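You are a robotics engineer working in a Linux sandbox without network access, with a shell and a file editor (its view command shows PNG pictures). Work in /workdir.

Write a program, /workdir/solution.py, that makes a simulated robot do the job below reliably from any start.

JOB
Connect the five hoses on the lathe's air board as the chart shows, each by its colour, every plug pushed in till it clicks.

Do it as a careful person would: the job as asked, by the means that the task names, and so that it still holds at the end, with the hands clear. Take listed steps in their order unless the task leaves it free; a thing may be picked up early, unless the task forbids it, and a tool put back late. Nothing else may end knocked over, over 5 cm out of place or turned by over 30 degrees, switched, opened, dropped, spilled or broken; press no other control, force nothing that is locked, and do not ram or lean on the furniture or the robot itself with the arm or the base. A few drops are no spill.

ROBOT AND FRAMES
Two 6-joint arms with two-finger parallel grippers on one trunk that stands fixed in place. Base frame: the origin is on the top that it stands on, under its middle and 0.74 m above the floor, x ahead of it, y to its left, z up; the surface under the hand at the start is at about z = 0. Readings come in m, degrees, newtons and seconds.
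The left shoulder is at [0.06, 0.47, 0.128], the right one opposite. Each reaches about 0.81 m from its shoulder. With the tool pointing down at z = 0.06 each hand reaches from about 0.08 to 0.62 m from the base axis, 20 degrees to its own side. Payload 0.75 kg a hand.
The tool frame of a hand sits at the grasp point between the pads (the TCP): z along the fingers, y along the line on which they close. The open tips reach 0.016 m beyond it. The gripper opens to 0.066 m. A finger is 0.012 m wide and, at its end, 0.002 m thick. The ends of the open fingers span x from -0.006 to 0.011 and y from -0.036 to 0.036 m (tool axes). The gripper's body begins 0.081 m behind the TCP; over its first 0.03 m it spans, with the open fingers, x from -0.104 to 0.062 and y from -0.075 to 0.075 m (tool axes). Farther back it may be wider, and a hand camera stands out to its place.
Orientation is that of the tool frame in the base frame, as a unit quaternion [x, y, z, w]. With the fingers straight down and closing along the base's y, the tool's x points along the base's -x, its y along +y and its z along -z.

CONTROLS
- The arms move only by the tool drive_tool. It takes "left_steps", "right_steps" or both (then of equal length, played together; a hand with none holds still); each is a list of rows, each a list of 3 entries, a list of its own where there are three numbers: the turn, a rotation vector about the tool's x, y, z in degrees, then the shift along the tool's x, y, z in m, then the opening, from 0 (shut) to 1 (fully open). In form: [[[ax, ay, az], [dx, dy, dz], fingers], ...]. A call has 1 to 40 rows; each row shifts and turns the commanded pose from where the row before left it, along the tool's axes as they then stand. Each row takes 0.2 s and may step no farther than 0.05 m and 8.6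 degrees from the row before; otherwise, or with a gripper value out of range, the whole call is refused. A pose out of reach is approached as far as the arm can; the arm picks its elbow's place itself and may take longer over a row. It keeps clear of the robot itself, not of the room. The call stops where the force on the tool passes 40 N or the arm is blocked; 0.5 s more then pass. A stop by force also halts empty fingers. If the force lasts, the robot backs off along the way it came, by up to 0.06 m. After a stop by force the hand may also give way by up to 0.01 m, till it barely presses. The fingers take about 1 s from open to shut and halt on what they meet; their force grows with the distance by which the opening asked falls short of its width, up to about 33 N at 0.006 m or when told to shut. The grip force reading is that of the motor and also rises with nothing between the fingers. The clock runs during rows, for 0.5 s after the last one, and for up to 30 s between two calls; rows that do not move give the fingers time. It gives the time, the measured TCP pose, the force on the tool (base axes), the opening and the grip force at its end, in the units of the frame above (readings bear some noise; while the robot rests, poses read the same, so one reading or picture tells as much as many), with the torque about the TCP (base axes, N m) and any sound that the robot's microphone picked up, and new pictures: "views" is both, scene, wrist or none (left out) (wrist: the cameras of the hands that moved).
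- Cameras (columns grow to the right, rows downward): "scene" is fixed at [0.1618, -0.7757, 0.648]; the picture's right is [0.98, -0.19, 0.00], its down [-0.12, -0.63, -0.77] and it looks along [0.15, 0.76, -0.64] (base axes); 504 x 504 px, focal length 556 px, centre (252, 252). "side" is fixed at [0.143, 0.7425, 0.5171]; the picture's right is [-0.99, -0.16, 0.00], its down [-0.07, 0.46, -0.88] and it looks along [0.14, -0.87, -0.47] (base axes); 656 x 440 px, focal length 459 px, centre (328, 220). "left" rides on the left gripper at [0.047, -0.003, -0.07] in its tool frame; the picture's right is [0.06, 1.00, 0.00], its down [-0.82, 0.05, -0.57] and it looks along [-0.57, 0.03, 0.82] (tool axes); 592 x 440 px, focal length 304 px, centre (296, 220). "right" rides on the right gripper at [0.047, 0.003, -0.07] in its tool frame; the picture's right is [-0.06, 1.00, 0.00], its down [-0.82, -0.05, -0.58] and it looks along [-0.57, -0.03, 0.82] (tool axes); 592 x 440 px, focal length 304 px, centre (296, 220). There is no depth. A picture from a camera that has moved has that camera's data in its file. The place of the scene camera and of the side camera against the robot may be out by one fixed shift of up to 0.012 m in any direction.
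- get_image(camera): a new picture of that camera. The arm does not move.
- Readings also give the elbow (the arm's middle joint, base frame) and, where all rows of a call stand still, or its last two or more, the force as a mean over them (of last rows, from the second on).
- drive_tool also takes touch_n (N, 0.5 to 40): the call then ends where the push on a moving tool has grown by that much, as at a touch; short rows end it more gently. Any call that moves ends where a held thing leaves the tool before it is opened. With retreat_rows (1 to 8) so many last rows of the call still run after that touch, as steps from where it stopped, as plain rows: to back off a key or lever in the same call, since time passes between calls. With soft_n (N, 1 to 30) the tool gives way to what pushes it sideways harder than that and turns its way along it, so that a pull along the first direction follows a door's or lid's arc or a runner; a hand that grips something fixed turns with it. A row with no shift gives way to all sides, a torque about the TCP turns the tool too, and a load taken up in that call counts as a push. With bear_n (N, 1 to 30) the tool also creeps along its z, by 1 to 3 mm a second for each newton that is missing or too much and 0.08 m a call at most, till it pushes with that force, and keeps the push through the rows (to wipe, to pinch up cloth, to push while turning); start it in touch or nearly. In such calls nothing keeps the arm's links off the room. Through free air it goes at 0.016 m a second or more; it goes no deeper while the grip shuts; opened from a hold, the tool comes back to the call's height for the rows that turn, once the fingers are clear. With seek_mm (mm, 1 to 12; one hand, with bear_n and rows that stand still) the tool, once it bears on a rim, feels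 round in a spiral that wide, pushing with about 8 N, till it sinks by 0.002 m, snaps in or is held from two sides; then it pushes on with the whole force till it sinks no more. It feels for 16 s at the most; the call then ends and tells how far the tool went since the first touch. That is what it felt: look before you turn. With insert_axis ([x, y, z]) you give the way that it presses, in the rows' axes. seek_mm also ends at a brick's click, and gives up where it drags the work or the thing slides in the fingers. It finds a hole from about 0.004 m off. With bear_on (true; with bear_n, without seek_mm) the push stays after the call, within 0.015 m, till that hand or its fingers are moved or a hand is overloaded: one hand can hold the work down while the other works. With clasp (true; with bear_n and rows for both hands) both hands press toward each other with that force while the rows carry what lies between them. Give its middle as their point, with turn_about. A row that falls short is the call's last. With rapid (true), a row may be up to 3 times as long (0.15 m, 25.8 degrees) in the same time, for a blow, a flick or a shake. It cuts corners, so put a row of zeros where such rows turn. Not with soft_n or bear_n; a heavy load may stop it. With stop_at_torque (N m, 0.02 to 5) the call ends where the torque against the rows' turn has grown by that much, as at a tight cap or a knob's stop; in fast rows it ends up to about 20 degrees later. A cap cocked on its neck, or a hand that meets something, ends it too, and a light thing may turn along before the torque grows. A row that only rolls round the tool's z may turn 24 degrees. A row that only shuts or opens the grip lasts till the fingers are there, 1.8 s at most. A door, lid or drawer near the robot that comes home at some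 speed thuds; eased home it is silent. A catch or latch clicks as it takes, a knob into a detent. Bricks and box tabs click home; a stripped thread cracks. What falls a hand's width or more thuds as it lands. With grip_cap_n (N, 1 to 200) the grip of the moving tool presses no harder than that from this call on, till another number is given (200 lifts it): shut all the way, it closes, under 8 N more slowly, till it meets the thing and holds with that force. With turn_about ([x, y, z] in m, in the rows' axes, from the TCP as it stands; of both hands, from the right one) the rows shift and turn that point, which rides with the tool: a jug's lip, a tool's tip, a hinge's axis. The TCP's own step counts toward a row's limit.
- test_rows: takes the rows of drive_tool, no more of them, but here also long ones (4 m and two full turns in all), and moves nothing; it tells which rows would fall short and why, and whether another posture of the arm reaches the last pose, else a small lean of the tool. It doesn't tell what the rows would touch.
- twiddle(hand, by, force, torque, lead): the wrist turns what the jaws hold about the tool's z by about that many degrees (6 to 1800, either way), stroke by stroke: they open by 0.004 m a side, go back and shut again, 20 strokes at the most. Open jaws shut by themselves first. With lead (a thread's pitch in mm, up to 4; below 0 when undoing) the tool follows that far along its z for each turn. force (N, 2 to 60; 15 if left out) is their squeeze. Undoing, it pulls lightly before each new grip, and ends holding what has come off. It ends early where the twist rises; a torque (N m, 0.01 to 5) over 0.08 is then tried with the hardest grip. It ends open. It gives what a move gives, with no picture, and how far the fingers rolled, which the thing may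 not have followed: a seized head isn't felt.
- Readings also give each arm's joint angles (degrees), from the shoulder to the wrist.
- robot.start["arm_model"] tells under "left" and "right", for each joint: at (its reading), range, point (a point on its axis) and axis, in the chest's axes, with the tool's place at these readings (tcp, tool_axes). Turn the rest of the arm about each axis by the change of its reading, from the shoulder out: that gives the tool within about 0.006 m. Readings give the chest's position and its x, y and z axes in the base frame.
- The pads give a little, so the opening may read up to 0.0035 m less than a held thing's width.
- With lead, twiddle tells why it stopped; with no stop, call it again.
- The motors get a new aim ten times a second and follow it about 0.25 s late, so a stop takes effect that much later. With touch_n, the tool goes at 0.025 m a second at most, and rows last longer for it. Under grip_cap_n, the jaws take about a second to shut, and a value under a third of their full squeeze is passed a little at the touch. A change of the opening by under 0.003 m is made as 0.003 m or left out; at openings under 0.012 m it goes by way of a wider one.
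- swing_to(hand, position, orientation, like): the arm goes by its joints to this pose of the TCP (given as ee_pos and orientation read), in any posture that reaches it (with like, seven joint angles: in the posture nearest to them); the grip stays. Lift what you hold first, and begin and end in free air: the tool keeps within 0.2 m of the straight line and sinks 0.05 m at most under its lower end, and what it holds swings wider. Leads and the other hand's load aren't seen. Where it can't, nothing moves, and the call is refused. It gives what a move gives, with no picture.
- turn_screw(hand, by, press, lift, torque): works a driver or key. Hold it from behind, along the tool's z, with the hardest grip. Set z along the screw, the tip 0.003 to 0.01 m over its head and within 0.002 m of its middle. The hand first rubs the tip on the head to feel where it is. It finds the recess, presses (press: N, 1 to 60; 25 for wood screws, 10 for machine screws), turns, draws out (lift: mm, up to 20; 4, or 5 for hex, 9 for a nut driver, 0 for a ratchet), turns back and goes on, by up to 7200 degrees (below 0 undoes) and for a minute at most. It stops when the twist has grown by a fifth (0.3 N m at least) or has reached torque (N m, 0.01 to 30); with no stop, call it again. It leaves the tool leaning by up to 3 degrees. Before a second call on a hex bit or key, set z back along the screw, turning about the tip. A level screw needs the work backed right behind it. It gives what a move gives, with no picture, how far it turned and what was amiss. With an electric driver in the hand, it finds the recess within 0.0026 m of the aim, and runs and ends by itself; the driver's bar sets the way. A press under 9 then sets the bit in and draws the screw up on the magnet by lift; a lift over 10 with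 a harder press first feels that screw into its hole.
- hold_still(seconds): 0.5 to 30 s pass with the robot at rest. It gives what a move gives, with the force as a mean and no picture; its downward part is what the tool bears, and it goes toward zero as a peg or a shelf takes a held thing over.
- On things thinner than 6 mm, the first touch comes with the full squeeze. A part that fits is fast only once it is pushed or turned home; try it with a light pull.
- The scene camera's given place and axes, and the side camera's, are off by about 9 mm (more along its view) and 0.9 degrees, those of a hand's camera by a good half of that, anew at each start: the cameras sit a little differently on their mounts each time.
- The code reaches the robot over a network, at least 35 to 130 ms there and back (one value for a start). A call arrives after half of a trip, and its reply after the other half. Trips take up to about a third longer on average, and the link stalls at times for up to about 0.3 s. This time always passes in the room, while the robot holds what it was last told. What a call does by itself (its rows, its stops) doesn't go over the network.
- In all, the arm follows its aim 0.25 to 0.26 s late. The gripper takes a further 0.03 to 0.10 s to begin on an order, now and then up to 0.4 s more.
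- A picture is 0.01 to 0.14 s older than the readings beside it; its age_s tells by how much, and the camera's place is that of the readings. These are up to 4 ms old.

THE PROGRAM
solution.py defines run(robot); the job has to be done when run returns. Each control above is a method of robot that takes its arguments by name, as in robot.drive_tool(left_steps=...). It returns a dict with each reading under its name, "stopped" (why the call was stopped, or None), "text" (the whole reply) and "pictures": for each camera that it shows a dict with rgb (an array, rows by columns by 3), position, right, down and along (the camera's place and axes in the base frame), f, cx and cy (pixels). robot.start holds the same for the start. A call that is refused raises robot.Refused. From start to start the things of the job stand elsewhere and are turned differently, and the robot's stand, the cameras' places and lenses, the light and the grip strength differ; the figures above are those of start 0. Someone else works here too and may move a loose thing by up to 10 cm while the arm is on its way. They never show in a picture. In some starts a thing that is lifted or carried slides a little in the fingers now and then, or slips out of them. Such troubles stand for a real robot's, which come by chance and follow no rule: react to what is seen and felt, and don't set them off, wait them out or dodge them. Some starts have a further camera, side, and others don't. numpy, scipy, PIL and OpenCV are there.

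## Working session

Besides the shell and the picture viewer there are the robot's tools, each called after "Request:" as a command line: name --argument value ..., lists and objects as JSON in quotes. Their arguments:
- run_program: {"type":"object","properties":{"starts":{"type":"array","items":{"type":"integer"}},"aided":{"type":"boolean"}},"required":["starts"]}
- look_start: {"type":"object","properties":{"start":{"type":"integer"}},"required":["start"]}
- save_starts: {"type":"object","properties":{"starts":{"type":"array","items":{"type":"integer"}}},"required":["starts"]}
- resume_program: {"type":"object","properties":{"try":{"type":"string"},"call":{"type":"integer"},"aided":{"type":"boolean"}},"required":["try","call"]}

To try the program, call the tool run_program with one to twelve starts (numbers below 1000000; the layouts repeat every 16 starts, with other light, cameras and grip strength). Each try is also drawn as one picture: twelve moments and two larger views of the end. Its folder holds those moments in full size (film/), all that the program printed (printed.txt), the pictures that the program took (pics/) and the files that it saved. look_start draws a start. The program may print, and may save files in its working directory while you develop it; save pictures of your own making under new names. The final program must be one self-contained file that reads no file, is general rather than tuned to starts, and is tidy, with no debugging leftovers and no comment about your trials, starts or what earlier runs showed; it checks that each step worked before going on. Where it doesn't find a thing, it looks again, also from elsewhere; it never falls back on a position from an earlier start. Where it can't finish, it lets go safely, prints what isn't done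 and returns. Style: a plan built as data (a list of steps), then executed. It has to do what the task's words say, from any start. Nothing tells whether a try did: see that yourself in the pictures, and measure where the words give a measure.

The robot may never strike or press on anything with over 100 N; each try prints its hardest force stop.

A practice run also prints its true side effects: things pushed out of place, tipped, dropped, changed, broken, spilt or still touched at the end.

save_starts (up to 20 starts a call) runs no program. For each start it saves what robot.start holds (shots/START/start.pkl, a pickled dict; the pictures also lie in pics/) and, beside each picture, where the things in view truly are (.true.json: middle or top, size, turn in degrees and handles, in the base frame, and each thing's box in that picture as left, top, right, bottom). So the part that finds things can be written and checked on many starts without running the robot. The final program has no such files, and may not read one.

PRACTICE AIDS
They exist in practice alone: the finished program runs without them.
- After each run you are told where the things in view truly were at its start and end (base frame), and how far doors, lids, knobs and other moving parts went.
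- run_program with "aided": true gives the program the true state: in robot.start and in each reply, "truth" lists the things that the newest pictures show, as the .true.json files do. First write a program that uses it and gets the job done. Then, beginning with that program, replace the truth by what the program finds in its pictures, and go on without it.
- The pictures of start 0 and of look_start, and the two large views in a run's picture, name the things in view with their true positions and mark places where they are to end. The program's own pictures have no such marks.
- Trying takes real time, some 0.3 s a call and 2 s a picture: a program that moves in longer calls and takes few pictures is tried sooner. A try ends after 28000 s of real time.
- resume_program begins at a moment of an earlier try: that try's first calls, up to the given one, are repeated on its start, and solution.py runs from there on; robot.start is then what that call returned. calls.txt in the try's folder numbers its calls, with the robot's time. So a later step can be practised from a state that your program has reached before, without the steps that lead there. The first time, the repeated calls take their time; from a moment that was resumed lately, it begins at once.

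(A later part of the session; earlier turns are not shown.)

```bash
cd /workdir && cat src/a_head.py src/b_arm.py
```

```text
"""Connect the five air hoses to the lathe's air board.

Every plug is found with a hand camera, taken by its sleeve, brought onto its
port's axis by looking at plug and port together, pushed home and checked.
Lengths are in metres and angles in radians; poses are 4 x 4 matrices.
"""
import itertools
from dataclasses import dataclass, replace
from functools import cached_property

import cv2
import numpy as np
from scipy import ndimage
from scipy.spatial.transform import Rotation

DEG = np.pi / 180
X, Y, Z = np.eye(3)

# The chart: which two ports each hose joins, left port first.
CHART = {
    "blue": ("OUT", "SUPPLY"),
    "yellow": ("TEST", "GAUGE"),
    "white": ("VALVE", "P"),
    "red": ("A", "CLOSE"),
    "green": ("B", "OPEN"),
}

# The board in its own frame: x into the face, y to the left, z up from the bench.
PORT_Y = {"OUT": 0.290, "TEST": 0.210, "SUPPLY": 0.135, "GAUGE": 0.085, "VALVE": 0.035,
          "P": -0.035, "A": -0.085, "B": -0.135, "CLOSE": -0.220, "OPEN": -0.290}
PORT_Z = 0.046
HEXAGON_RADIUS = 0.0104
HOLE_RADIUS = 0.0044

# A plug along its axis, from the sleeve's middle towards the tip.
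SLEEVE_HALF, SLEEVE_RADIUS = 0.013, 0.0075
TIP, STEM_RADIUS = 0.025, 0.0035
FERRULE_RADIUS = 0.0044
HOSE_LENGTH, HOSE_RADIUS = 0.30, 0.0035
SEAT_DEPTH = 0.012  # how deep the stem goes into a port

MAX_GAP = 0.066
FINGERTIP, FINGERTIP_EDGE = 0.016, 0.008


class Setback(Exception):
    """A step did not work out; the plan is made anew."""


# ---------------------------------------------------------------- geometry

def unit(v):
    return v / np.linalg.norm(v, axis=-1, keepdims=True)


def wrap(angle):
    return (angle + np.pi) % (2 * np.pi) - np.pi


def turn(vector):
    return cv2.Rodrigues(np.asarray(vector, float))[0]


def turn_vector(rotation):
    return Rotation.from_matrix(rotation).as_rotvec()


def turn_onto(a, b):
    """The smallest rotation that takes unit vector a to unit vector b."""
    axis = np.cross(a, b)
    sine = np.linalg.norm(axis)
    return turn(axis / max(sine, 1e-12) * np.arctan2(sine, a @ b))


def make_pose(position, rotation):
    pose = np.eye(4)
    pose[:3, :3], pose[:3, 3] = rotation, position
    return pose


def shifted(pose, shift):
    return make_pose(pose[:3, 3] + shift, pose[:3, :3])


def apply(pose, points):
    return np.asarray(points) @ pose[:3, :3].T + pose[:3, 3]


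def heading(yaw):
    return np.array([np.cos(yaw), np.sin(yaw), 0.0])


def attitude(yaw, tilt, lean=0.0):
    """Tool orientation: fingers down, tilted towards `yaw`, leaning about that direction."""
    return turn(Z * yaw) @ turn(X * lean) @ turn(Y * (np.pi - tilt))


def attitude_angles(rotation):
    yaw, lean, pitch = Rotation.from_matrix(rotation @ turn(-Y * np.pi)).as_euler("ZXY")
    return np.array([yaw, -pitch, lean])


# ---------------------------------------------------------------- arms

class Arm:
    """One arm: its kinematics, the pose last commanded and the play of its joints."""

    # Half the angle by which each joint's aim can move before the joint follows.
    PLAY = np.array([0.10, 0.75, 0.38, 0.12, 0.15, 0.10]) * DEG
    STIFFNESS = np.array([180.0, 200.0, 330.0, 75.0, 200.0, 20.0])  # N m / rad
    # Points of the hand, and how far each has to stay from the middle of the arm's foot.
    HAND = np.array([[-0.082, 0, -0.119, 0.132], [0.016, 0, -0.135, 0.16],
                     [0, 0.032, -0.05, 0.152], [0, -0.032, -0.05, 0.152]])

    def __init__(self, name, start):
        self.name = name
        self.side = 1 if name == "left" else -1
        model = start["arm_model"][name]
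        points = np.array(model["point"])
        self.shoulder = points[1] + start["chest position"]
        upper = points[3] - points[1]
        self.lengths = np.linalg.norm([upper, points[5] - points[3], model["tcp"] - points[5]], axis=1)
        self.crook = np.arctan2(np.hypot(*upper[:2]), upper[2]) - model["at"][1] * DEG
        self.limits = np.delete(model["range"], 2, axis=0) * DEG
        self.read(start)
        self.aim = self.pose
        self.sag = np.zeros(6)
        self.opening = MAX_GAP

    def read(self, reply):
        rotation = Rotation.from_quat(reply[self.name + "_orientation"]).as_matrix()
        self.pose = make_pose(reply[self.name + "_ee_pos"], rotation)
        self.gap = reply[self.name + "_finger_gap"]
        self.force = np.array(reply.get(self.name + "_mean force", reply[self.name + "_force"]))

    def joints(self, pose):
        """Joint angles for a pose, elbow up and wrist bent down; a far pose stretches the arm."""
        upper, fore, hand = self.lengths
        wrist = pose[:3, 3] - hand * pose[:3, 2] - self.shoulder
        span = min(np.linalg.norm(wrist), upper + fore)
        bend = np.arccos(np.clip((span ** 2 - upper ** 2 - fore ** 2) / (2 * upper * fore), -1, 1))
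        lift = np.arctan2(np.hypot(*wrist[:2]), wrist[2]) \
            - np.arctan2(fore * np.sin(bend), upper + fore * np.cos(bend))
        azimuth = np.arctan2(wrist[1], wrist[0])
        w = (turn(Z * azimuth) @ turn(Y * (lift + bend))).T @ pose[:3, :3]
        return np.array([azimuth, lift - self.crook, bend + self.crook, np.arctan2(w[1, 2], w[0, 2]),
                         np.arccos(np.clip(w[2, 2], -1, 1)), np.arctan2(w[2, 1], -w[2, 0])])

    def forward(self, q):
        upper, fore, hand = self.lengths
        base = turn(Z * q[0])
        forearm = base @ turn(Y * (q[1] + q[2]))
        tool = forearm @ turn(Z * q[3]) @ turn(Y * q[4]) @ turn(Z * q[5])
        elbow = self.shoulder + upper * (base @ turn(Y * (q[1] + self.crook)))[:, 2]
        return make_pose(elbow + fore * forearm[:, 2] + hand * tool[:, 2], tool)

    def margin(self, pose):
        """The angle by which a pose keeps off joint limits, a stretched elbow and a straight wrist."""
        q = self.joints(pose)
        return min((q - self.limits[:, 0]).min(), (self.limits[:, 1] - q).min(),
                   q[2] - self.crook - 20 * DEG, q[4] - 12 * DEG)

    def foot_room(self, pose):
        """The distance by which a pose keeps the hand off the arm's own foot."""
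        foot = np.r_[self.shoulder[:2], 0.03]
        return np.min(np.linalg.norm(apply(pose, self.HAND[:, :3]) - foot, axis=1) - self.HAND[:, 3])

    def angles(self, pose):
        """Yaw, tilt and lean of a pose, the yaw unwrapped as this arm's wrist takes it."""
        angles = attitude_angles(pose[:3, :3])
        q = self.joints(pose)
        about = q[0] - q[5]
        angles[0] = about + wrap(angles[0] - about)
        return angles

    def line(self, start, end, stride):
        """Poses from start to end, one for each row of the drive."""
        a, b = self.angles(start), self.angles(end)
        shift = end[:3, 3] - start[:3, 3]
        count = int(np.ceil(max(np.linalg.norm(shift) / stride, np.linalg.norm(b - a) / (7 * DEG), 0.5)))
        return [make_pose(start[:3, 3] + shift * t, attitude(*(a + (b - a) * t)))
                for t in np.arange(1, count + 1) / count]

    def aims(self, goals, stride):
        """Poses to command so that the tool, in spite of the play, passes through the goals."""
        path = [self.pose]
        for goal in goals:
            path += self.line(path[-1], goal, stride)
        q = np.array([self.joints(pose) for pose in path])
        q[1:] = np.clip(q[1:], self.limits[:, 0] + 2 * DEG, self.limits[:, 1] - 2 * DEG)
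        lead = np.clip(wrap(self.joints(self.aim) - q[0]) - self.sag, -self.PLAY, self.PLAY)
        aims = []
        for i in range(1, len(q)):
            step = wrap(q[i] - q[i - 1])
            lead = np.where(np.abs(step) > 0.02 * DEG, np.sign(step) * self.PLAY, lead)
            if i == 1 and stride < 0.02:
                aims.append(self.forward(q[0] + self.sag + lead))
            aims.append(self.forward(q[i] + self.sag + lead))
        return aims

    def pushing_aim(self, pose, way, force):
        """The pose to command so that the tool, going along `way` and held up at a pose, exerts a force."""
        q = self.joints(pose)
        levers = np.array([(self.forward(q + 1e-4 * e) - pose)[:3, 3] for e in np.eye(6)]) / 1e-4
        onward = np.sign(wrap(self.joints(shifted(pose, 0.002 * way)) - q)) * self.PLAY
        return self.forward(q + self.sag + onward + levers @ force / self.STIFFNESS)

    def rows(self, aims):
        rows = []
        for aim in aims:
            spin = turn_vector(self.aim[:3, :3].T @ aim[:3, :3])
            shift = aim[:3, 3] - self.aim[:3, 3]
            count = int(max(np.linalg.norm(spin) / (8.5 * DEG), np.linalg.norm(shift) / 0.049)) + 1
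            for i in range(count):
                axes = self.aim[:3, :3] @ turn(spin * i / count)
                rows.append([(spin / count / DEG).tolist(), (axes.T @ shift / count).tolist(), self.fingers()])
            self.aim = aim
        return rows

    def fingers(self):
        return float(np.clip(self.opening / MAX_GAP, 0, 1))

    def learn_sag(self, last_step):
        """After a free move, update where the middle of each joint's play lies."""
        lead = wrap(self.joints(self.aim) - self.joints(self.pose))
        self.sag = np.where(np.abs(last_step) > 0.12 * DEG, lead - np.sign(last_step) * self.PLAY,
                            np.clip(self.sag, lead - self.PLAY, lead + self.PLAY))


class Drive:
    """Moves the arms and keeps their readings and latest pictures."""

    def __init__(self, robot):
        self.robot = robot
        self.arms = [Arm(name, robot.start) for name in ("left", "right")]
        self.pictures = dict(robot.start["pictures"])
        self.clicked = False  # whether a click was heard since this was last cleared

    def read(self, reply):
        self.pictures.update(reply["pictures"])
        self.clicked |= any(word in str(reply.get("heard")) for word in ("snap", "click"))
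        for arm in self.arms:
            arm.read(reply)

    def send(self, rows, look):
        """Play rows ({arm: rows}); returns why the robot stopped short, if it did."""
        count = max(map(len, rows.values()))
        for first in range(0, count, 40):
            last = min(first + 40, count)
            steps = {arm.name + "_steps": (own + [self.rest(arm)] * count)[first:last]
                     for arm, own in rows.items()}
            reply = self.robot.drive_tool(**steps, views="wrist" if look and last == count else "none")
            self.read(reply)
            trouble = reply["stopped"] or next((key for key in reply if "out of reach" in key), None)
            if trouble:
                for arm in rows:
                    arm.aim, arm.sag = arm.pose, np.zeros(6)
                    if look and (reply["stopped"] or last < count):
                        self.pictures.update(self.robot.get_image(camera=arm.name)["pictures"])
                return trouble
        return None

    @staticmethod
    def rest(arm):
        return [[0, 0, 0], [0, 0, 0], arm.fingers()]

    def move(self, routes, stride=0.04, look=True, free=True):
        """Take arms through their goals ({arm: poses}); `free` says that nothing is touched."""
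        rows, before = {}, {}
        for arm, goals in routes.items():
            path = [arm.pose] + arm.line(([arm.pose] + goals)[-2], goals[-1], stride)
            before[arm] = arm.joints(path[max(0, len(path) - 4)])
            rows[arm] = arm.rows(arm.aims(goals, stride)) + [self.rest(arm)] * look
        trouble = self.send(rows, look)
        if free and not trouble:
            for arm in routes:
                arm.learn_sag(wrap(arm.joints(arm.pose) - before[arm]))
        return trouble

    def reaches(self, arm, goals):
        """Whether an arm can pass through these goals without meeting a limit or the robot itself."""
        path = [arm.aim]
        for goal in goals:
            path += arm.line(path[-1], goal, 1.0)[::-4][::-1]
        steps = [np.linalg.inv(a) @ b for a, b in zip(path, path[1:])]
        rows = [[(turn_vector(step[:3, :3]) / DEG).tolist(), step[:3, 3].tolist(), 0.6] for step in steps]
        try:
            return "fall short" not in self.robot.test_rows(**{arm.name + "_steps": rows})["text"]
        except self.robot.Refused:
            return False

    def wait(self, seconds):
        self.read(self.robot.hold_still(seconds=seconds))

    def grip(self, arm, opening, look=False):
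        arm.opening = opening
        return self.send({arm: [self.rest(arm)]}, look)

    def push(self, arm, pose, way, force):
        """Go along `way` to a pose and exert a force there; a strong one is held for a steady reading."""
        hold = [self.rest(arm)] * 3 * bool(force @ way > 12)
        return self.send({arm: arm.rows([arm.pushing_aim(pose, way, force)]) + hold}, False)

    def relax(self, arm, look=False):
        """Stop pushing: aim at where the arm is."""
        aim = arm.forward(arm.joints(arm.pose) + arm.sag)
        return self.send({arm: arm.rows(arm.line(arm.aim, aim, 0.006)) + [self.rest(arm)] * look}, look)
```

```bash
cd /workdir && cat src/c_see.py src/d_plug.py src/e_cal.py
```

```text
# ---------------------------------------------------------------- pictures

BENCH_TINT = np.array([0.883, 1.0, 0.891], np.float32)


def ramp(value, low, high):
    return np.clip((value - low) / (high - low), 0, 1)


def camera_pose(picture):
    return make_pose(picture["position"], np.array([picture[key] for key in ("right", "down", "along")]).T)


class View:
    """A picture in balanced colours (the bench has brightness 1) with its camera's pose."""

    def __init__(self, picture, pose, gain=1.0, shaded=False):
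        self.colour = cv2.GaussianBlur(picture["rgb"].astype(np.float32), (0, 0), 0.7) * np.float32(gain)
        self.focal = picture["f"]
        self.centre = np.array([picture["cx"], picture["cy"]]) - 0.5
        self.pose = pose
        self.shaded = shaded  # between the fingers, where white looks dark and brownish

    @property
    def eye(self):
        return self.pose[:3, 3]

    @cached_property
    def likeness(self):
        """For each hose colour, how much each pixel looks like it. Brass counts as yellow."""
        bright = self.colour.max(axis=2)
        r, g, b = np.moveaxis(self.colour, 2, 0) / (bright + 0.08)
        if self.shaded:
            white = ramp(bright, 0.15, 0.28) * ramp(np.maximum(g, b) - r, 0.08, 0.03) * ramp(r - b, 0.42, 0.3)
        else:
            grey = ramp(np.maximum(np.abs(r - b) / 2, np.abs(g - (r + b) / 2)), 0.085, 0.05)
            white = np.maximum(grey * ramp(bright, 0.5, 0.8), ramp(self.colour.min(axis=2), 1.25, 1.45))
        return {"red": ramp(r - np.maximum(g, b), 0.15, 0.35),
                "blue": ramp(b - np.maximum(r, g), 0.12, 0.28),
                "green": ramp(g - np.maximum(r, b), 0.17, 0.28),
                "yellow": ramp(np.minimum(r, 1.15 * g) - b, 0.12, 0.36) * ramp(r - g, -0.1, 0),
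                "white": white}

    def project(self, points, pose=None):
        pose = self.pose if pose is None else pose
        local = (points - pose[:3, 3]) @ pose[:3, :3]
        return local[..., :2] / np.maximum(local[..., 2:], 1e-3) * self.focal + self.centre

    def sample(self, layer, points):
        """A layer's values where a 2D array of points shows; zero outside the picture."""
        return cv2.remap(layer, self.project(points).astype(np.float32), None, cv2.INTER_LINEAR)

    def on_level(self, height):
        """For each pixel, the point at which its ray meets a level plane, and that point's depth."""
        rows, columns = np.indices(self.colour.shape[:2])
        flat = (np.dstack([columns, rows]) - self.centre) / self.focal
        rays = np.dstack([flat, np.ones(rows.shape)]) @ self.pose[:3, :3].T
        depth = (height - self.eye[2]) / np.minimum(rays[..., 2], -1e-3)
        return self.eye + rays * depth[..., None], depth


def bench_gain(views):
    """The channel gains that give the bench its own tint and a brightness of 1."""
    pixels = []
    for view in views:
        points, _ = view.on_level(0)
        near = (np.abs(points[..., 0] - 0.2) < 0.1) & (np.abs(points[..., 1]) < 0.35)
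        pixels.append(view.colour[near])
    pixels = np.concatenate(pixels)
    lit = pixels[pixels[:, 1] > 0.6 * np.percentile(pixels[:, 1], 80)]
    return BENCH_TINT / np.median(lit / lit[:, 1:2], axis=0) / np.median(lit[:, 1])


def fingertip_pixels(views):
    """The ends of the open fingers: of what is dark in every view, the points highest in the picture."""
    dark = np.max([view.colour.max(axis=2) for view in views], axis=0) < 0.55
    labels, _ = ndimage.label(ndimage.binary_opening(dark))
    middle = dark.shape[1] // 2
    tips = []
    for columns in (slice(middle - 150, middle - 40), slice(middle + 40, middle + 150)):
        part = labels[:, columns]
        finger = np.argwhere(part == np.bincount(part[part > 0]).argmax())
        top = finger[finger[:, 0] <= finger[:, 0].min() + 1].mean(axis=0)
        tips.append([top[1] + columns.start, top[0]])
    return np.array(tips)


def hexagons(view, board, centre, half_size, step, plugged=False):
    """Port hexagons around a point of the board's face, as (match, point in the board's frame).

    Of a plugged port only the part above and beside the sleeve is compared.
    """
    def grid(halves):
        return np.meshgrid(*(np.arange(-round(h / step), round(h / step) + 1) * step for h in halves))

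    reach = 1.3 * HEXAGON_RADIUS
    y, z = grid([reach, reach])
    flats = np.maximum(np.abs(y), np.abs(y) / 2 + np.abs(z) * np.sqrt(0.75)) - HEXAGON_RADIUS * np.sqrt(0.75)
    pattern = ramp(flats, step, -step) * ramp(np.hypot(y, z) - HOLE_RADIUS, -step, step)
    beside_sleeve = (z > -0.003) & (np.hypot(y, np.maximum(z, 0)) > SLEEVE_RADIUS + 0.0005)
    weight = 1.0 * beside_sleeve if plugged else np.ones(y.shape)
    weight /= weight.sum()
    pattern -= np.sum(weight * pattern)
    pattern *= weight / np.sqrt(np.sum(weight * pattern ** 2))

    y, z = grid(np.add(half_size, reach))
    points = centre + np.dstack([0 * y, y, z])
    colour = view.sample(view.colour, apply(board, points))
    yellow = np.maximum(colour[..., :2].min(axis=2) - colour[..., 2], 0)
    variance = cv2.filter2D(yellow ** 2, -1, weight) - cv2.filter2D(yellow, -1, weight) ** 2
    match = cv2.filter2D(yellow, -1, pattern) / np.sqrt(variance + 0.02 ** 2)
    peaks = (match == ndimage.maximum_filter(match, len(pattern))) & (match > (0.45 if plugged else 0.65))
    margin = len(pattern) // 2
    found = []
    for row, column in np.argwhere(peaks[margin:-margin, margin:-margin]) + margin:
        near = match[row - 1:row + 2, column - 1:column + 2]
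        offset = [(a - c) / (2 * (a - 2 * b + c) - 1e-9) for a, b, c in (near[1], near[:, 1])]
        found.append((match[row, column], points[row, column] + np.r_[0, offset] * step))
    return sorted(found, key=lambda item: -item[0])


# ---------------------------------------------------------------- plugs in pictures

GOOD_MATCH = 0.42


@dataclass(eq=False)
class Plug:
    colour: str
    centre: np.ndarray  # the middle of the sleeve
    axis: np.ndarray  # towards the tip
    match: float = 0.0

    @property
    def tip(self):
        return self.centre + TIP * self.axis

    @property
    def yaw(self):
        return np.arctan2(self.axis[1], self.axis[0])

    @property
    def frame(self):
        across = unit(np.cross(Z, self.axis))
        return np.array([self.axis, across, np.cross(self.axis, across)]).T

    def moved(self, pose):
        return Plug(self.colour, apply(pose, self.centre), pose[:3, :3] @ self.axis, self.match)


def plug_outline(tip_nearer):
    """Points of a plug's outline: station, radius, angle from the camera's side, outward way, is brass.

    The outward way is along the axis for a rim (1 or -1) and 0 for a flank.
    """
    def flanks(first, last, count, radius, brass):
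        return [(s, radius, side * 90, 0, brass) for s in np.linspace(first, last, count) for side in (-1, 1)]

    def rim(station, radius, angles, way, brass):
        return [(station, radius, side * angle, way, brass) for angle in angles for side in (-1, 1)]

    near = 1 if tip_nearer else -1
    rows = flanks(-0.011, 0.011, 8, SLEEVE_RADIUS, False) \
        + rim(-near * SLEEVE_HALF, SLEEVE_RADIUS - 0.0003, (8, 24, 40, 56, 72), -near, False) \
        + rim(near * SLEEVE_HALF, SLEEVE_RADIUS - 0.0003, (105, 120, 135), near, False) \
        + rim(TIP, 0.85 * STEM_RADIUS, (160, 120) if tip_nearer else (20, 60), 1, True)
    if tip_nearer:
        rows += flanks(0.015, 0.021, 3, STEM_RADIUS, True) + rim(SLEEVE_HALF, STEM_RADIUS, (20, 60), -1, True)
    else:
        rows += flanks(-0.019, -0.017, 2, FERRULE_RADIUS, True) \
            + rim(-SLEEVE_HALF, FERRULE_RADIUS, (15, 45, 75), 1, True)
    station, radius, angle, way, brass = np.array(rows).T
    return station[:, None], radius[:, None], angle[:, None] * DEG, way[:, None], brass > 0


def plug_match(view, colour, centres, axes):
    """How well plugs at these places (all facing the camera alike) agree with the picture, from 0 to 1."""
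    station, radius, angle, way, brass = plug_outline(np.mean(np.sum((view.eye - centres) * axes, axis=1)) > 0)
    centres, axes = centres[:, None], axes[:, None]
    side = unit(np.cross(axes, view.eye - centres))
    up = np.cross(side, axes)
    radial = np.cos(angle) * up + np.sin(angle) * side
    points = centres + station * axes + radius * radial
    rays = points - view.eye
    across = unit(np.cross(np.where(way == 0, axes, np.cross(axes, radial)), rays))
    across *= np.sign(np.sum(across * np.where(way == 0, radial, way * axes), axis=2, keepdims=True))
    pixel = across * np.linalg.norm(rays, axis=2, keepdims=True) / view.focal
    inside, outside = view.sample(view.colour, points - 1.3 * pixel), view.sample(view.colour, points + 1.3 * pixel)
    contrast = np.linalg.norm(inside - outside, axis=2) / (np.linalg.norm(inside + outside, axis=2) + 0.6)
    deep = points - pixel - 0.001 * across
    own = np.where(brass, view.sample(view.likeness["yellow"], deep), view.sample(view.likeness[colour], deep))
    beyond = np.where(brass, 0, view.sample(view.likeness[colour], points + pixel + 0.0012 * across))
    return np.mean(own * (1 - 0.6 * beyond) * (0.15 + 0.85 * contrast / (contrast + 0.08)), axis=1)


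def fit_plug(view, guess, spread, frame=np.eye(3), rounds=9, count=140):
    """Search around a guess for the plug that best agrees with the picture.

    `spread` gives the likely errors: three shifts and three turns along the axes of `frame`.
    """
    def place(trials):
        steps = trials * spread
        turned = Rotation.from_rotvec(steps[:, 3:] @ frame.T).apply(guess.axis)
        return guess.centre + steps[:, :3] @ frame.T, turned

    random = np.random.default_rng(0)
    mean, covariance = np.zeros(6), np.eye(6) * 1.5
    for _ in range(rounds):
        trials = random.multivariate_normal(mean, covariance, count)
        merit = plug_match(view, guess.colour, *place(trials)) - 0.004 * np.sum(trials ** 2, axis=1)
        best = trials[np.argsort(-merit)[:count // 8]]
        mean, covariance = best.mean(axis=0), 0.25 * covariance + 0.9 * np.cov(best.T)
    centres, axes = place(mean[None])
    return Plug(guess.colour, centres[0], axes[0], plug_match(view, guess.colour, centres, axes)[0])


def lying_plugs(view, colour, allowed):
    """Plugs of a colour that lie on the bench, within the pixels that are allowed."""
    points, depth = view.on_level(SLEEVE_RADIUS)
    mask = ndimage.binary_closing(view.likeness[colour] > 0.5, iterations=1)
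    half_width = cv2.distanceTransform(mask.astype(np.uint8), cv2.DIST_L2, 5) * depth / view.focal
    half_width = cv2.GaussianBlur(half_width, (0, 0), 1.5)
    bulges = (half_width == ndimage.maximum_filter(half_width, 9)) & allowed \
        & (half_width > 1.35 * HOSE_RADIUS) & (half_width < 2 * SLEEVE_RADIUS)
    axes = np.array([heading(yaw) for yaw in np.arange(0, 360, 12) * DEG])
    plugs = []
    for centre in points[bulges][np.argsort(-half_width[bulges])[:8]]:
        if any(np.linalg.norm(centre - plug.centre) < 0.02 for plug in plugs):
            continue
        fits = []
        for nearer in (True, False):
            ways = axes[(axes @ (view.eye - centre) > 0) == nearer]
            slid = (centre + np.arange(-3, 4)[:, None, None] * 0.003 * ways).reshape(-1, 3)
            ways = np.tile(ways, (7, 1))
            beyond = view.sample(view.likeness[colour], (slid + 0.036 * ways)[None])[0]
            matches = plug_match(view, colour, slid, ways) * (1 - 0.4 * beyond)
            fits.append(Plug(colour, slid[matches.argmax()], ways[matches.argmax()], matches.max()))
        fits = [refit_lying(view, fit) for fit in fits if fit.match > 0.2]
        for fit in fits:
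            fit.match -= 0.15 * (1 - hose_behind(view, fit))
        plugs += sorted((fit for fit in fits if fit.match > GOOD_MATCH), key=lambda fit: -fit.match)[:1]
    return plugs


def hose_behind(view, plug):
    """From 1, if a hose of the plug's colour leaves its tail, to -1, if one seems to leave its tip."""
    stations = np.array([[-1], [1]]) * np.linspace(0.031, 0.040, 4)
    behind, ahead = view.sample(view.likeness[plug.colour], plug.centre + stations[..., None] * plug.axis)
    return behind.mean() - ahead.mean()


def refit_lying(view, guess):
    """Fit a plug that lies on the bench or on another hose."""
    return fit_plug(view, guess, np.array([0.003, 0.002, 0.0025, 0, 3 * DEG, 7 * DEG]), guess.frame)


# ---------------------------------------------------------------- calibration

PORT_POINTS = {name: np.array([0, y, PORT_Z]) for name, y in PORT_Y.items()}


def nudge(step):
    return make_pose(step[:3], turn(step[3:]))


class Calibration:
    """A Kalman filter over the board's pose and, for each arm, its joints' and its camera's errors.

    The last six entries are the error of the one picture that is being taken in.
    """

    BOARD, PICTURE = slice(0, 3), slice(27, 33)
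    PICTURE_SPREAD = np.array([0.0006] * 3 + [0.25 * DEG] * 3)

    def __init__(self, arms, pictures):
        arm_spread = [*np.array([0.7, 1.0, 1.0, 2.5, 2.5, 2.5]) * DEG, 0.005, 0.005, 0.005, *[0.6 * DEG] * 3]
        self.state = np.zeros(33)
        self.covariance = np.diag(np.r_[0.05, 0.03, 2 * DEG, arm_spread, arm_spread, self.PICTURE_SPREAD] ** 2)
        self.first = {arm: 3 + 12 * i for i, arm in enumerate(arms)}
        self.mounts = {arm: np.linalg.inv(arm.pose) @ camera_pose(pictures[arm.name]) for arm in arms}

    def board(self, state=None):
        x, y, yaw = (self.state if state is None else state)[self.BOARD]
        return make_pose([x, y, 0], turn(Z * yaw))

    def port(self, name):
        return apply(self.board(), PORT_POINTS[name])

    def own(self, arm, state=None):
        """An arm's joint errors and its camera's error."""
        return (self.state if state is None else state)[self.first[arm]:][:12].reshape(2, 6)

    def mount(self, arm, state=None):
        return self.mounts[arm] @ nudge(self.own(arm, state)[1])

    def tool(self, arm, state=None):
        """Where the tool truly is."""
        return arm.forward(arm.joints(arm.pose) + self.own(arm, state)[0])

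    def reading(self, arm, pose):
        """What the arm reads when its tool is truly at a pose."""
        return arm.forward(arm.joints(pose) - self.own(arm)[0])

    def tool_in_picture(self, arm, state=None):
        return self.tool(arm, state) @ nudge((self.state if state is None else state)[self.PICTURE])

    def camera(self, arm, state=None):
        return self.tool_in_picture(arm, state) @ self.mount(arm, state)

    def new_picture(self):
        self.state[self.PICTURE] = 0
        self.covariance[self.PICTURE] = self.covariance[:, self.PICTURE] = 0
        self.covariance[self.PICTURE, self.PICTURE] = np.diag(self.PICTURE_SPREAD ** 2)

    @staticmethod
    def linearised(predict, state):
        value = predict(state).ravel()
        return value, np.array([predict(state + 1e-5 * e).ravel() - value for e in np.eye(len(state))]).T / 1e-5

    def update(self, predict, pixels, noise):
        state, noise = self.state, np.diag(np.repeat(noise, 2) ** 2)
        for _ in range(3):
            value, slope = self.linearised(predict, state)
            gain = np.linalg.solve(slope @ self.covariance @ slope.T + noise, slope @ self.covariance).T
            state = self.state + gain @ (np.ravel(pixels) - value + slope @ (state - self.state))
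        self.state = state
        self.covariance = self.covariance - gain @ slope @ self.covariance
        self.covariance = (self.covariance + self.covariance.T) / 2

    def take_fingertips(self, arm, views):
        tips = np.array([[FINGERTIP_EDGE, side * (arm.gap / 2 + 0.001), FINGERTIP] for side in (-1, 1)])
        self.update(lambda state: views[0].project(tips, self.mount(arm, state)), fingertip_pixels(views), [1, 1])

    def take_ports(self, arm, view, found, needed, plugged):
        """Match hexagons to ports, take in the largest set that agrees, and return those ports' names."""
        if len(found) < needed:
            return []
        names = np.array(list(PORT_POINTS))
        noise = np.array([0.4 + 12 * max(0, 0.88 - match) for match, _ in found])
        ports = np.array(list(PORT_POINTS.values()))
        pixels = view.project(apply(self.board(), [point for _, point in found]))

        def predict(state):
            return view.project(apply(self.board(state), ports), self.camera(arm, state))

        value, slope = self.linearised(predict, self.state)
        value, spread = value.reshape(-1, 2), slope @ self.covariance @ slope.T

        def cost(pairs):
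            rows = [2 * port + i for _, port in pairs for i in (0, 1)]
            miss = np.ravel([pixels[hexagon] - value[port] for hexagon, port in pairs])
            scatter = np.diag([noise[hexagon] ** 2 for hexagon, _ in pairs for _ in (0, 1)])
            return miss @ np.linalg.solve(spread[np.ix_(rows, rows)] + scatter, miss) - 20 * len(pairs)

        ahead = (apply(self.board(), ports) - view.eye) @ view.pose[:3, 2] > 0.04
        showing = np.flatnonzero(ahead & ~np.isin(names, list(plugged)))
        likely = [pair for pair in itertools.product(range(len(found)), showing) if cost([pair]) < 0]
        best = []
        for seed in likely:
            pairs = [seed]
            while True:
                grown = min((pairs + [pair] for pair in likely if all(pair[0] != h and pair[1] != p for h, p in pairs)),
                            key=cost, default=pairs)
                if cost(grown) >= cost(pairs):
                    break
                pairs = grown
            best = min(best, pairs, key=cost) if best else pairs
        if len(best) < needed:
            return []
        hexagon, port = np.array(best).T
        self.update(lambda state: predict(state)[port], pixels[hexagon], noise[hexagon])
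        view.pose = self.camera(arm)
        return list(names[port])
```

```bash
cd /workdir && cat src/f_bench.py src/g_plan.py
```

```text
# ---------------------------------------------------------------- the bench

# Upright parts of the robot: x, y, radius, height.
POSTS = [(0.0, 0.0, 0.05, 1.0)] + [(0.06, y, radius, height) for y in (-0.47, 0.47)
                                   for radius, height in ((0.11, 0.025), (0.075, 0.2))]
# The board's blocks, the fittings on them and the chart, as two corners in the board's frame.
BLOCKS = np.array([[[-0.002, -0.33, 0], [0.2, 0.33, 0.091]],
                   [[0.005, -0.33, 0], [0.2, 0.33, 0.14]],
                   [[0.11, -0.4, 0], [0.4, 0.4, 0.5]]])


def gripper_points(opening):
    """Points on the gripper's outline, in the tool frame."""
    half = opening / 2
    corners = [(-0.004, 0.008, half + 0.002, 0.016), (-0.012, 0.016, half + 0.014, -0.015),
               (-0.018, 0.022, half + 0.020, -0.035), (-0.024, 0.028, half + 0.028, -0.058),
               (-0.020, 0.025, 0.077, -0.072), (-0.020, 0.025, 0.077, -0.105), (0.040, 0.062, 0.012, -0.075),
               (-0.104, -0.075, 0.022, -0.085), (-0.125, -0.075, 0.022, -0.125), (-0.035, 0.035, 0.035, -0.16)]
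    return np.array([(x, side * y, z) for low, high, y, z in corners for x in (low, high) for side in (-1, 1)])


class Bench:
    """What lies on the bench and what stands on it, as seen in some views."""

    CELL = 0.0025
    GRID = np.dstack(np.meshgrid(np.arange(-0.06, 0.6, CELL), np.arange(-0.6, 0.6, CELL), HOSE_RADIUS))

    def __init__(self, board, plugged):
        self.board = board
        self.seats = np.array([apply(board, PORT_POINTS[name] - X * back)
                               for name in plugged for back in (0.015, 0.035, 0.055)]).reshape(-1, 3)
        self.plugs = []
        self.hoses = {colour: np.empty((0, 3)) for colour in CHART}

    def clearance(self, points):
        """Each point's distance from the board, the plugs in it and the robot's posts."""
        local = apply(np.linalg.inv(self.board), points)
        distances = [np.max(np.maximum(low - local, local - high), axis=-1) for low, high in BLOCKS]
        distances += [np.maximum(np.hypot(points[..., 0] - x, points[..., 1] - y) - radius, points[..., 2] - height)
                      for x, y, radius, height in POSTS]
        return np.min(distances, axis=0)

    def fits(self, pose, opening):
        points = apply(pose, gripper_points(opening))
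        seats = np.linalg.norm(points[:, None] - self.seats, axis=2).min(initial=1)
        return self.clearance(points).min() > 0.004 and seats > 0.016 and points[4:, 2].min() > 0.008

    def is_free(self, view, points):
        """Whether points of the bench are near enough to be seen well and not on the board or the robot."""
        return (self.clearance(points) > 0.001) & (points[..., 0] > -0.06) \
            & (points[..., 0] < self.board[0, 3] + 0.07) & (np.linalg.norm(points - view.eye, axis=-1) < 0.55)

    def take_in(self, view):
        free = self.is_free(view, self.GRID)
        for colour in CHART:
            cells = ndimage.binary_opening(view.sample(view.likeness[colour], self.GRID) > 0.55, np.ones((2, 2)))
            cells &= ~ndimage.maximum_filter(ndimage.minimum_filter(cells, 13), 21)
            self.hoses[colour] = np.concatenate([self.hoses[colour], self.GRID[cells & free]])
        allowed = self.is_free(view, view.on_level(SLEEVE_RADIUS)[0])
        seats = unit(self.seats - view.eye)
        for colour in CHART:
            self.plugs += [plug for plug in lying_plugs(view, colour, allowed)
                           if np.all(seats @ unit(plug.centre - view.eye) < np.cos(3 * DEG))]
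        self.plugs.sort(key=lambda plug: -plug.match)
        self.plugs = [plug for i, plug in enumerate(self.plugs) if not any(
            better.colour == plug.colour and np.linalg.norm(better.centre - plug.centre) < 0.04
            for better in self.plugs[:i])]

    def loose(self, colour):
        return [plug for plug in self.plugs if plug.colour == colour][:2]

    def room(self, plug, reach=0.011):
        """How far from a plug's axis the nearest other thing lies, within `reach` of its middle."""
        room = 0.03
        for colour, points in self.hoses.items():
            along, across, _ = np.abs((points - plug.centre) @ plug.frame).T
            itself = across < (0.016 if colour == plug.colour else 0.008 * (colour == "yellow") * (along > 0.007))
            near = np.sort(across[(along < reach) & ~itself])
            room = min([room, *near[3:4]])
        return room


# ---------------------------------------------------------------- choosing what to do

HELD_AT = np.array([0.0, 0.0, 0.012])  # where the sleeve is held, in the tool frame
TILTS = np.array([20, 12, 28, 35]) * DEG
LEANS = np.array([0, 10, -10, 20, -20, 28, -28]) * DEG
SHIFT_TILTS = np.array([0, -15, -30, 15, 40]) * DEG
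SHIFT_LEANS = np.r_[LEANS, 35 * DEG, -35 * DEG]
LOOK_DISTANCE = 0.032  # from a plug's tip to its port when both are looked at
LOOP_REACH = 0.18  # how far a connected hose stands out from the board
LAY_YAWS = np.arange(-60, 61, 7.5) * DEG
COLOUR_OF = {port: colour for colour, ports in CHART.items() for port in ports}


@dataclass(eq=False)
class Task:
    """A port, the arm that serves it, and how that arm takes and holds the plug."""
    arm: Arm
    port: str
    plug: Plug = None  # where the plug lies; None if it is in the port
    tilt: float = TILTS[0]
    lean: float = 0.0
    port_lean: float = 0.0
    lay_yaw: float = None  # the way in which a first end's hose is laid out behind it
    only_shift: bool = False  # the plug is just moved to where it can be taken properly
    cost: float = 0.0
    held: Plug = None  # the plug in the tool frame

    @property
    def colour(self):
        return COLOUR_OF[self.port]


def other_port(port):
    return next(name for name in CHART[COLOUR_OF[port]] if name != port)


def grasp_pose(plug, tilt, lean):
    rotation = attitude(plug.yaw, tilt, lean)
    return make_pose(plug.centre - 0.002 * plug.axis - rotation @ HELD_AT, rotation)


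def hover_pose(bench, task):
    """Where to look at a plug from before taking it: steeply from above, if there is room for that."""
    steep = shifted(grasp_pose(task.plug, task.tilt - 18 * DEG, task.lean), 0.085 * Z)
    if strain(task.arm, [steep]) < 0.5 and bench.fits(steep, 0.045):
        return steep
    plain = grasp_pose(task.plug, task.tilt, task.lean)
    return shifted(plain, -0.085 * plain[:3, 2])


def lifting_route(board, tool):
    """Up from the bench and clear of the board."""
    rise = max(0.02, 0.095 - tool[2, 3]) * Z
    return [shifted(tool, rise / 2), shifted(tool, rise + min(0, board[0, 3] - 0.1 - tool[0, 3]) * X)]


def as_grasped(colour, tilt):
    axis = attitude(0, tilt).T @ X
    return Plug(colour, HELD_AT + 0.002 * axis, axis)


def port_pose(board, port, held, lean, distance):
    """The tool pose that has a held plug on a port's axis, its tip at a distance from the face."""
    rotation = attitude(0, TILTS[0], lean)
    rotation = turn_onto(rotation @ held.axis, X) @ rotation
    return board @ make_pose(PORT_POINTS[port] - distance * X - rotation @ held.tip, rotation)


def hanging_pose(board, port, tilt, yaw):
    """The tool pose, high before a port, in which the hose hangs free behind its plug."""
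    return board @ make_pose(PORT_Y[port] * Y - 0.21 * heading(yaw) + 0.32 * Z, attitude(yaw, min(tilt, TILTS[0])))


def arrival_pose(board, task):
    return shifted(port_pose(board, task.port, as_grasped("", task.tilt), task.port_lean, 0.065), 0.04 * Z)


def outline(bench, task):
    """The poses that a task on a lying plug passes through."""
    hover, grasp = hover_pose(bench, task), grasp_pose(task.plug, task.tilt, task.lean)
    poses = [shifted(hover, 0.06 * Z), hover, shifted(grasp, 0.028 * Z), shifted(grasp, -0.004 * Z)]
    if task.only_shift:
        return poses
    poses += lifting_route(bench.board, grasp)
    if task.lay_yaw is not None:
        poses.append(hanging_pose(bench.board, task.port, task.tilt, task.lay_yaw))
    return poses + [arrival_pose(bench.board, task)]


def opening_for(room):
    return np.clip(2 * room - 0.008, 0.020, 0.032)


def strain(arm, poses):
    """A cost for working near the limits of an arm; infinite beyond them."""
    margin, room = min(map(arm.margin, poses)), min(map(arm.foot_room, poses))
    if margin < 3 * DEG or room < -0.008:
        return np.inf
    return ramp(margin, 20 * DEG, 0) ** 2 + 3 * ramp(room, 0.025, -0.008) ** 2


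def grasp_cost(bench, arm, plug, tilt, lean):
    pose = grasp_pose(plug, tilt, lean)
    if not bench.fits(pose, 0.028):
        return np.inf
    return strain(arm, [pose, shifted(pose, 0.09 * Z)]) + (lean / (20 * DEG)) ** 2 + abs(tilt - TILTS[0]) / (25 * DEG)


def port_task(board, arm, port, tilt=TILTS[0]):
    """How an arm best serves a port."""
    def cost(lean):
        seated, before = (port_pose(board, port, as_grasped("", tilt), lean, distance)
                          for distance in (-SEAT_DEPTH, LOOK_DISTANCE))
        return strain(arm, [seated, shifted(before, 0.06 * Z)]) + 0.5 * (lean / (20 * DEG)) ** 2

    lean = min(LEANS[:5], key=cost)
    stretch = ramp(np.linalg.norm((apply(board, PORT_POINTS[port]) - arm.shoulder)[:2]), 0.56, 0.72)
    return Task(arm, port, tilt=tilt, port_lean=lean, cost=cost(lean) + 7 * stretch ** 2)


def cheapest(tasks):
    return min((task for task in tasks if task.cost < np.inf), key=lambda task: task.cost, default=None)


def ways_to_connect(bench, arms, plug, port, second_end):
    """Tasks that take a lying plug to a port; a second end should bend its hose into a plain U."""
    for arm, tilt in itertools.product(arms, TILTS):
        task = port_task(bench.board, arm, port, tilt)
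        seated = port_pose(bench.board, port, as_grasped("", tilt), task.port_lean, 0)
        for lean in LEANS if task.cost < np.inf else []:
            cost = task.cost + grasp_cost(bench, arm, plug, tilt, lean)
            if second_end and cost < np.inf:
                swing = arm.angles(seated)[0] - arm.angles(grasp_pose(plug, tilt, lean))[0]
                clockwise = plug.yaw % (2 * np.pi) + swing < np.pi
                cost += 2.5 * (clockwise != (PORT_Y[port] > PORT_Y[other_port(port)]))
            yield replace(task, plug=plug, lean=lean, cost=cost)


def ways_to_shift(bench, arms, plug, port):
    """Tasks that take a plug in whatever way there is room for, to lay it down in the open."""
    for arm, tilt, lean in itertools.product(arms, SHIFT_TILTS, SHIFT_LEANS):
        cost = 3 + grasp_cost(bench, arm, plug, tilt, lean) - 0.7 * abs(tilt - TILTS[0]) / (25 * DEG)
        yield Task(arm, port, plug, tilt, lean, only_shift=True, cost=cost)


def laying_costs(bench, arms, port):
    """For each way of laying a hose out from a port, how hard its other end will be to connect."""
    costs = []
    for yaw in LAY_YAWS:
        way = -heading(yaw)
        end = Plug(COLOUR_OF[port], PORT_Y[port] * Y + (HOSE_LENGTH + 0.045) * way, way).moved(bench.board)
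        end.centre[2] = SLEEVE_RADIUS
        task = cheapest(ways_to_connect(bench, arms, end, other_port(port), True))
        costs.append(min(task.cost if task else 6, 6) + 0.5 * (bench.room(end, 0.025) < 0.025))
    return ndimage.gaussian_filter1d(costs, 1.2, mode="nearest") + (LAY_YAWS / (45 * DEG)) ** 2


def plan_laying(bench, arms, port, tasks, history):
    """Give each task on a first end its way of laying the hose out, and add the cost of that."""
    costs = laying_costs(bench, arms, port)
    for old in history:
        if old.port == port and old.lay_yaw is not None:
            costs += 0.7 * (np.abs(LAY_YAWS - old.lay_yaw) < 10 * DEG)
    poses = [hanging_pose(bench.board, port, TILTS[0], yaw) for yaw in LAY_YAWS]
    strains = {arm: [min(strain(arm, [pose]), 5) for pose in poses] for arm in arms}
    for task in tasks:
        if task.only_shift:
            task.cost += costs.min()
        else:
            own = costs + strains[task.arm]
            task.lay_yaw, task.cost = LAY_YAWS[own.argmin()], task.cost + own.min()


def covered(bench, plug, colours):
    """Whether a plug lies under the loop that one of these hoses makes once it is connected."""
    x, y, _ = apply(np.linalg.inv(bench.board), plug.centre)
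    return x > -LOOP_REACH and any(PORT_Y[CHART[colour][1]] - 0.03 < y < PORT_Y[CHART[colour][0]] + 0.03
                                   for colour in colours if colour != plug.colour)


def order_cost(bench, colour, looped):
    """Hoses that would end under the others' loops go first, and so do those near the board."""
    def buried(hose, colours):
        return sum(covered(bench, plug, colours) for plug in bench.loose(hose)) ** 2

    from_board = bench.board[0, 3] - np.mean([plug.centre[0] for plug in bench.loose(colour)])
    return 12 * min(from_board, LOOP_REACH) - 1.5 * buried(colour, CHART) \
        + sum(buried(other, looped | {colour}) for other in CHART.keys() - looped - {colour})


def lying_cost(bench, plug, looped):
    """A cost for a plug that is hard to get at or was not seen well."""
    return 2 * ramp(bench.room(plug), 0.02, 0.008) + (bench.room(plug, 0.035) < SLEEVE_RADIUS) \
        + 3 * ramp(plug.match, 0.58, GOOD_MATCH) + 3 * covered(bench, plug, looped)


def repeat_cost(task, old):
    """A cost for trying again what has been tried on the same hose."""
    if task.plug is None or old.plug is None:
        return 8 * (task.plug is old.plug)
    same_place = np.linalg.norm(task.plug.centre - old.plug.centre) < 0.02
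    same_grasp = (task.arm, task.tilt, task.lean) == (old.arm, old.tilt, old.lean)
    return same_place * (4 + 2 * same_grasp) + (task.only_shift and old.only_shift)


def tasks_for(bench, arms, port, plugged, looped, history):
    """All ways to get on with a port whose hose is not yet in both its ports.

    A hose that is in one port is finished first. If its loose end cannot be taken,
    the other end is drawn out again so that the hose can be laid out anew.
    """
    second_end = other_port(port) in plugged
    tasks = []
    if port in plugged:
        tasks = [replace(task, cost=task.cost - 14) for task in (port_task(bench.board, arm, port) for arm in arms)]
    else:
        for plug in bench.loose(COLOUR_OF[port]):
            ways = list(ways_to_connect(bench, arms, plug, port, second_end))
            if not second_end:
                ways += ways_to_shift(bench, arms, plug, port)
            cost = lying_cost(bench, plug, looped) + (-30 if second_end else order_cost(bench, plug.colour, looped))
            tasks += [replace(task, cost=task.cost + cost) for task in ways]
    tasks = [task for task in tasks if task.cost < np.inf]
    if tasks and not second_end:
        plan_laying(bench, arms, port, tasks, history)
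    for task in tasks:
        task.cost += sum(repeat_cost(task, old) for old in history if old.colour == task.colour)
    return tasks


def ranked_tasks(bench, arms, plugged, history):
    """Everything that could be done next, the best first."""
    looped = {colour for colour, ports in CHART.items() if plugged.issuperset(ports)}
    return sorted((task for port in PORT_Y if COLOUR_OF[port] not in looped
                   for task in tasks_for(bench, arms, port, plugged, looped, history)), key=lambda task: task.cost)
```

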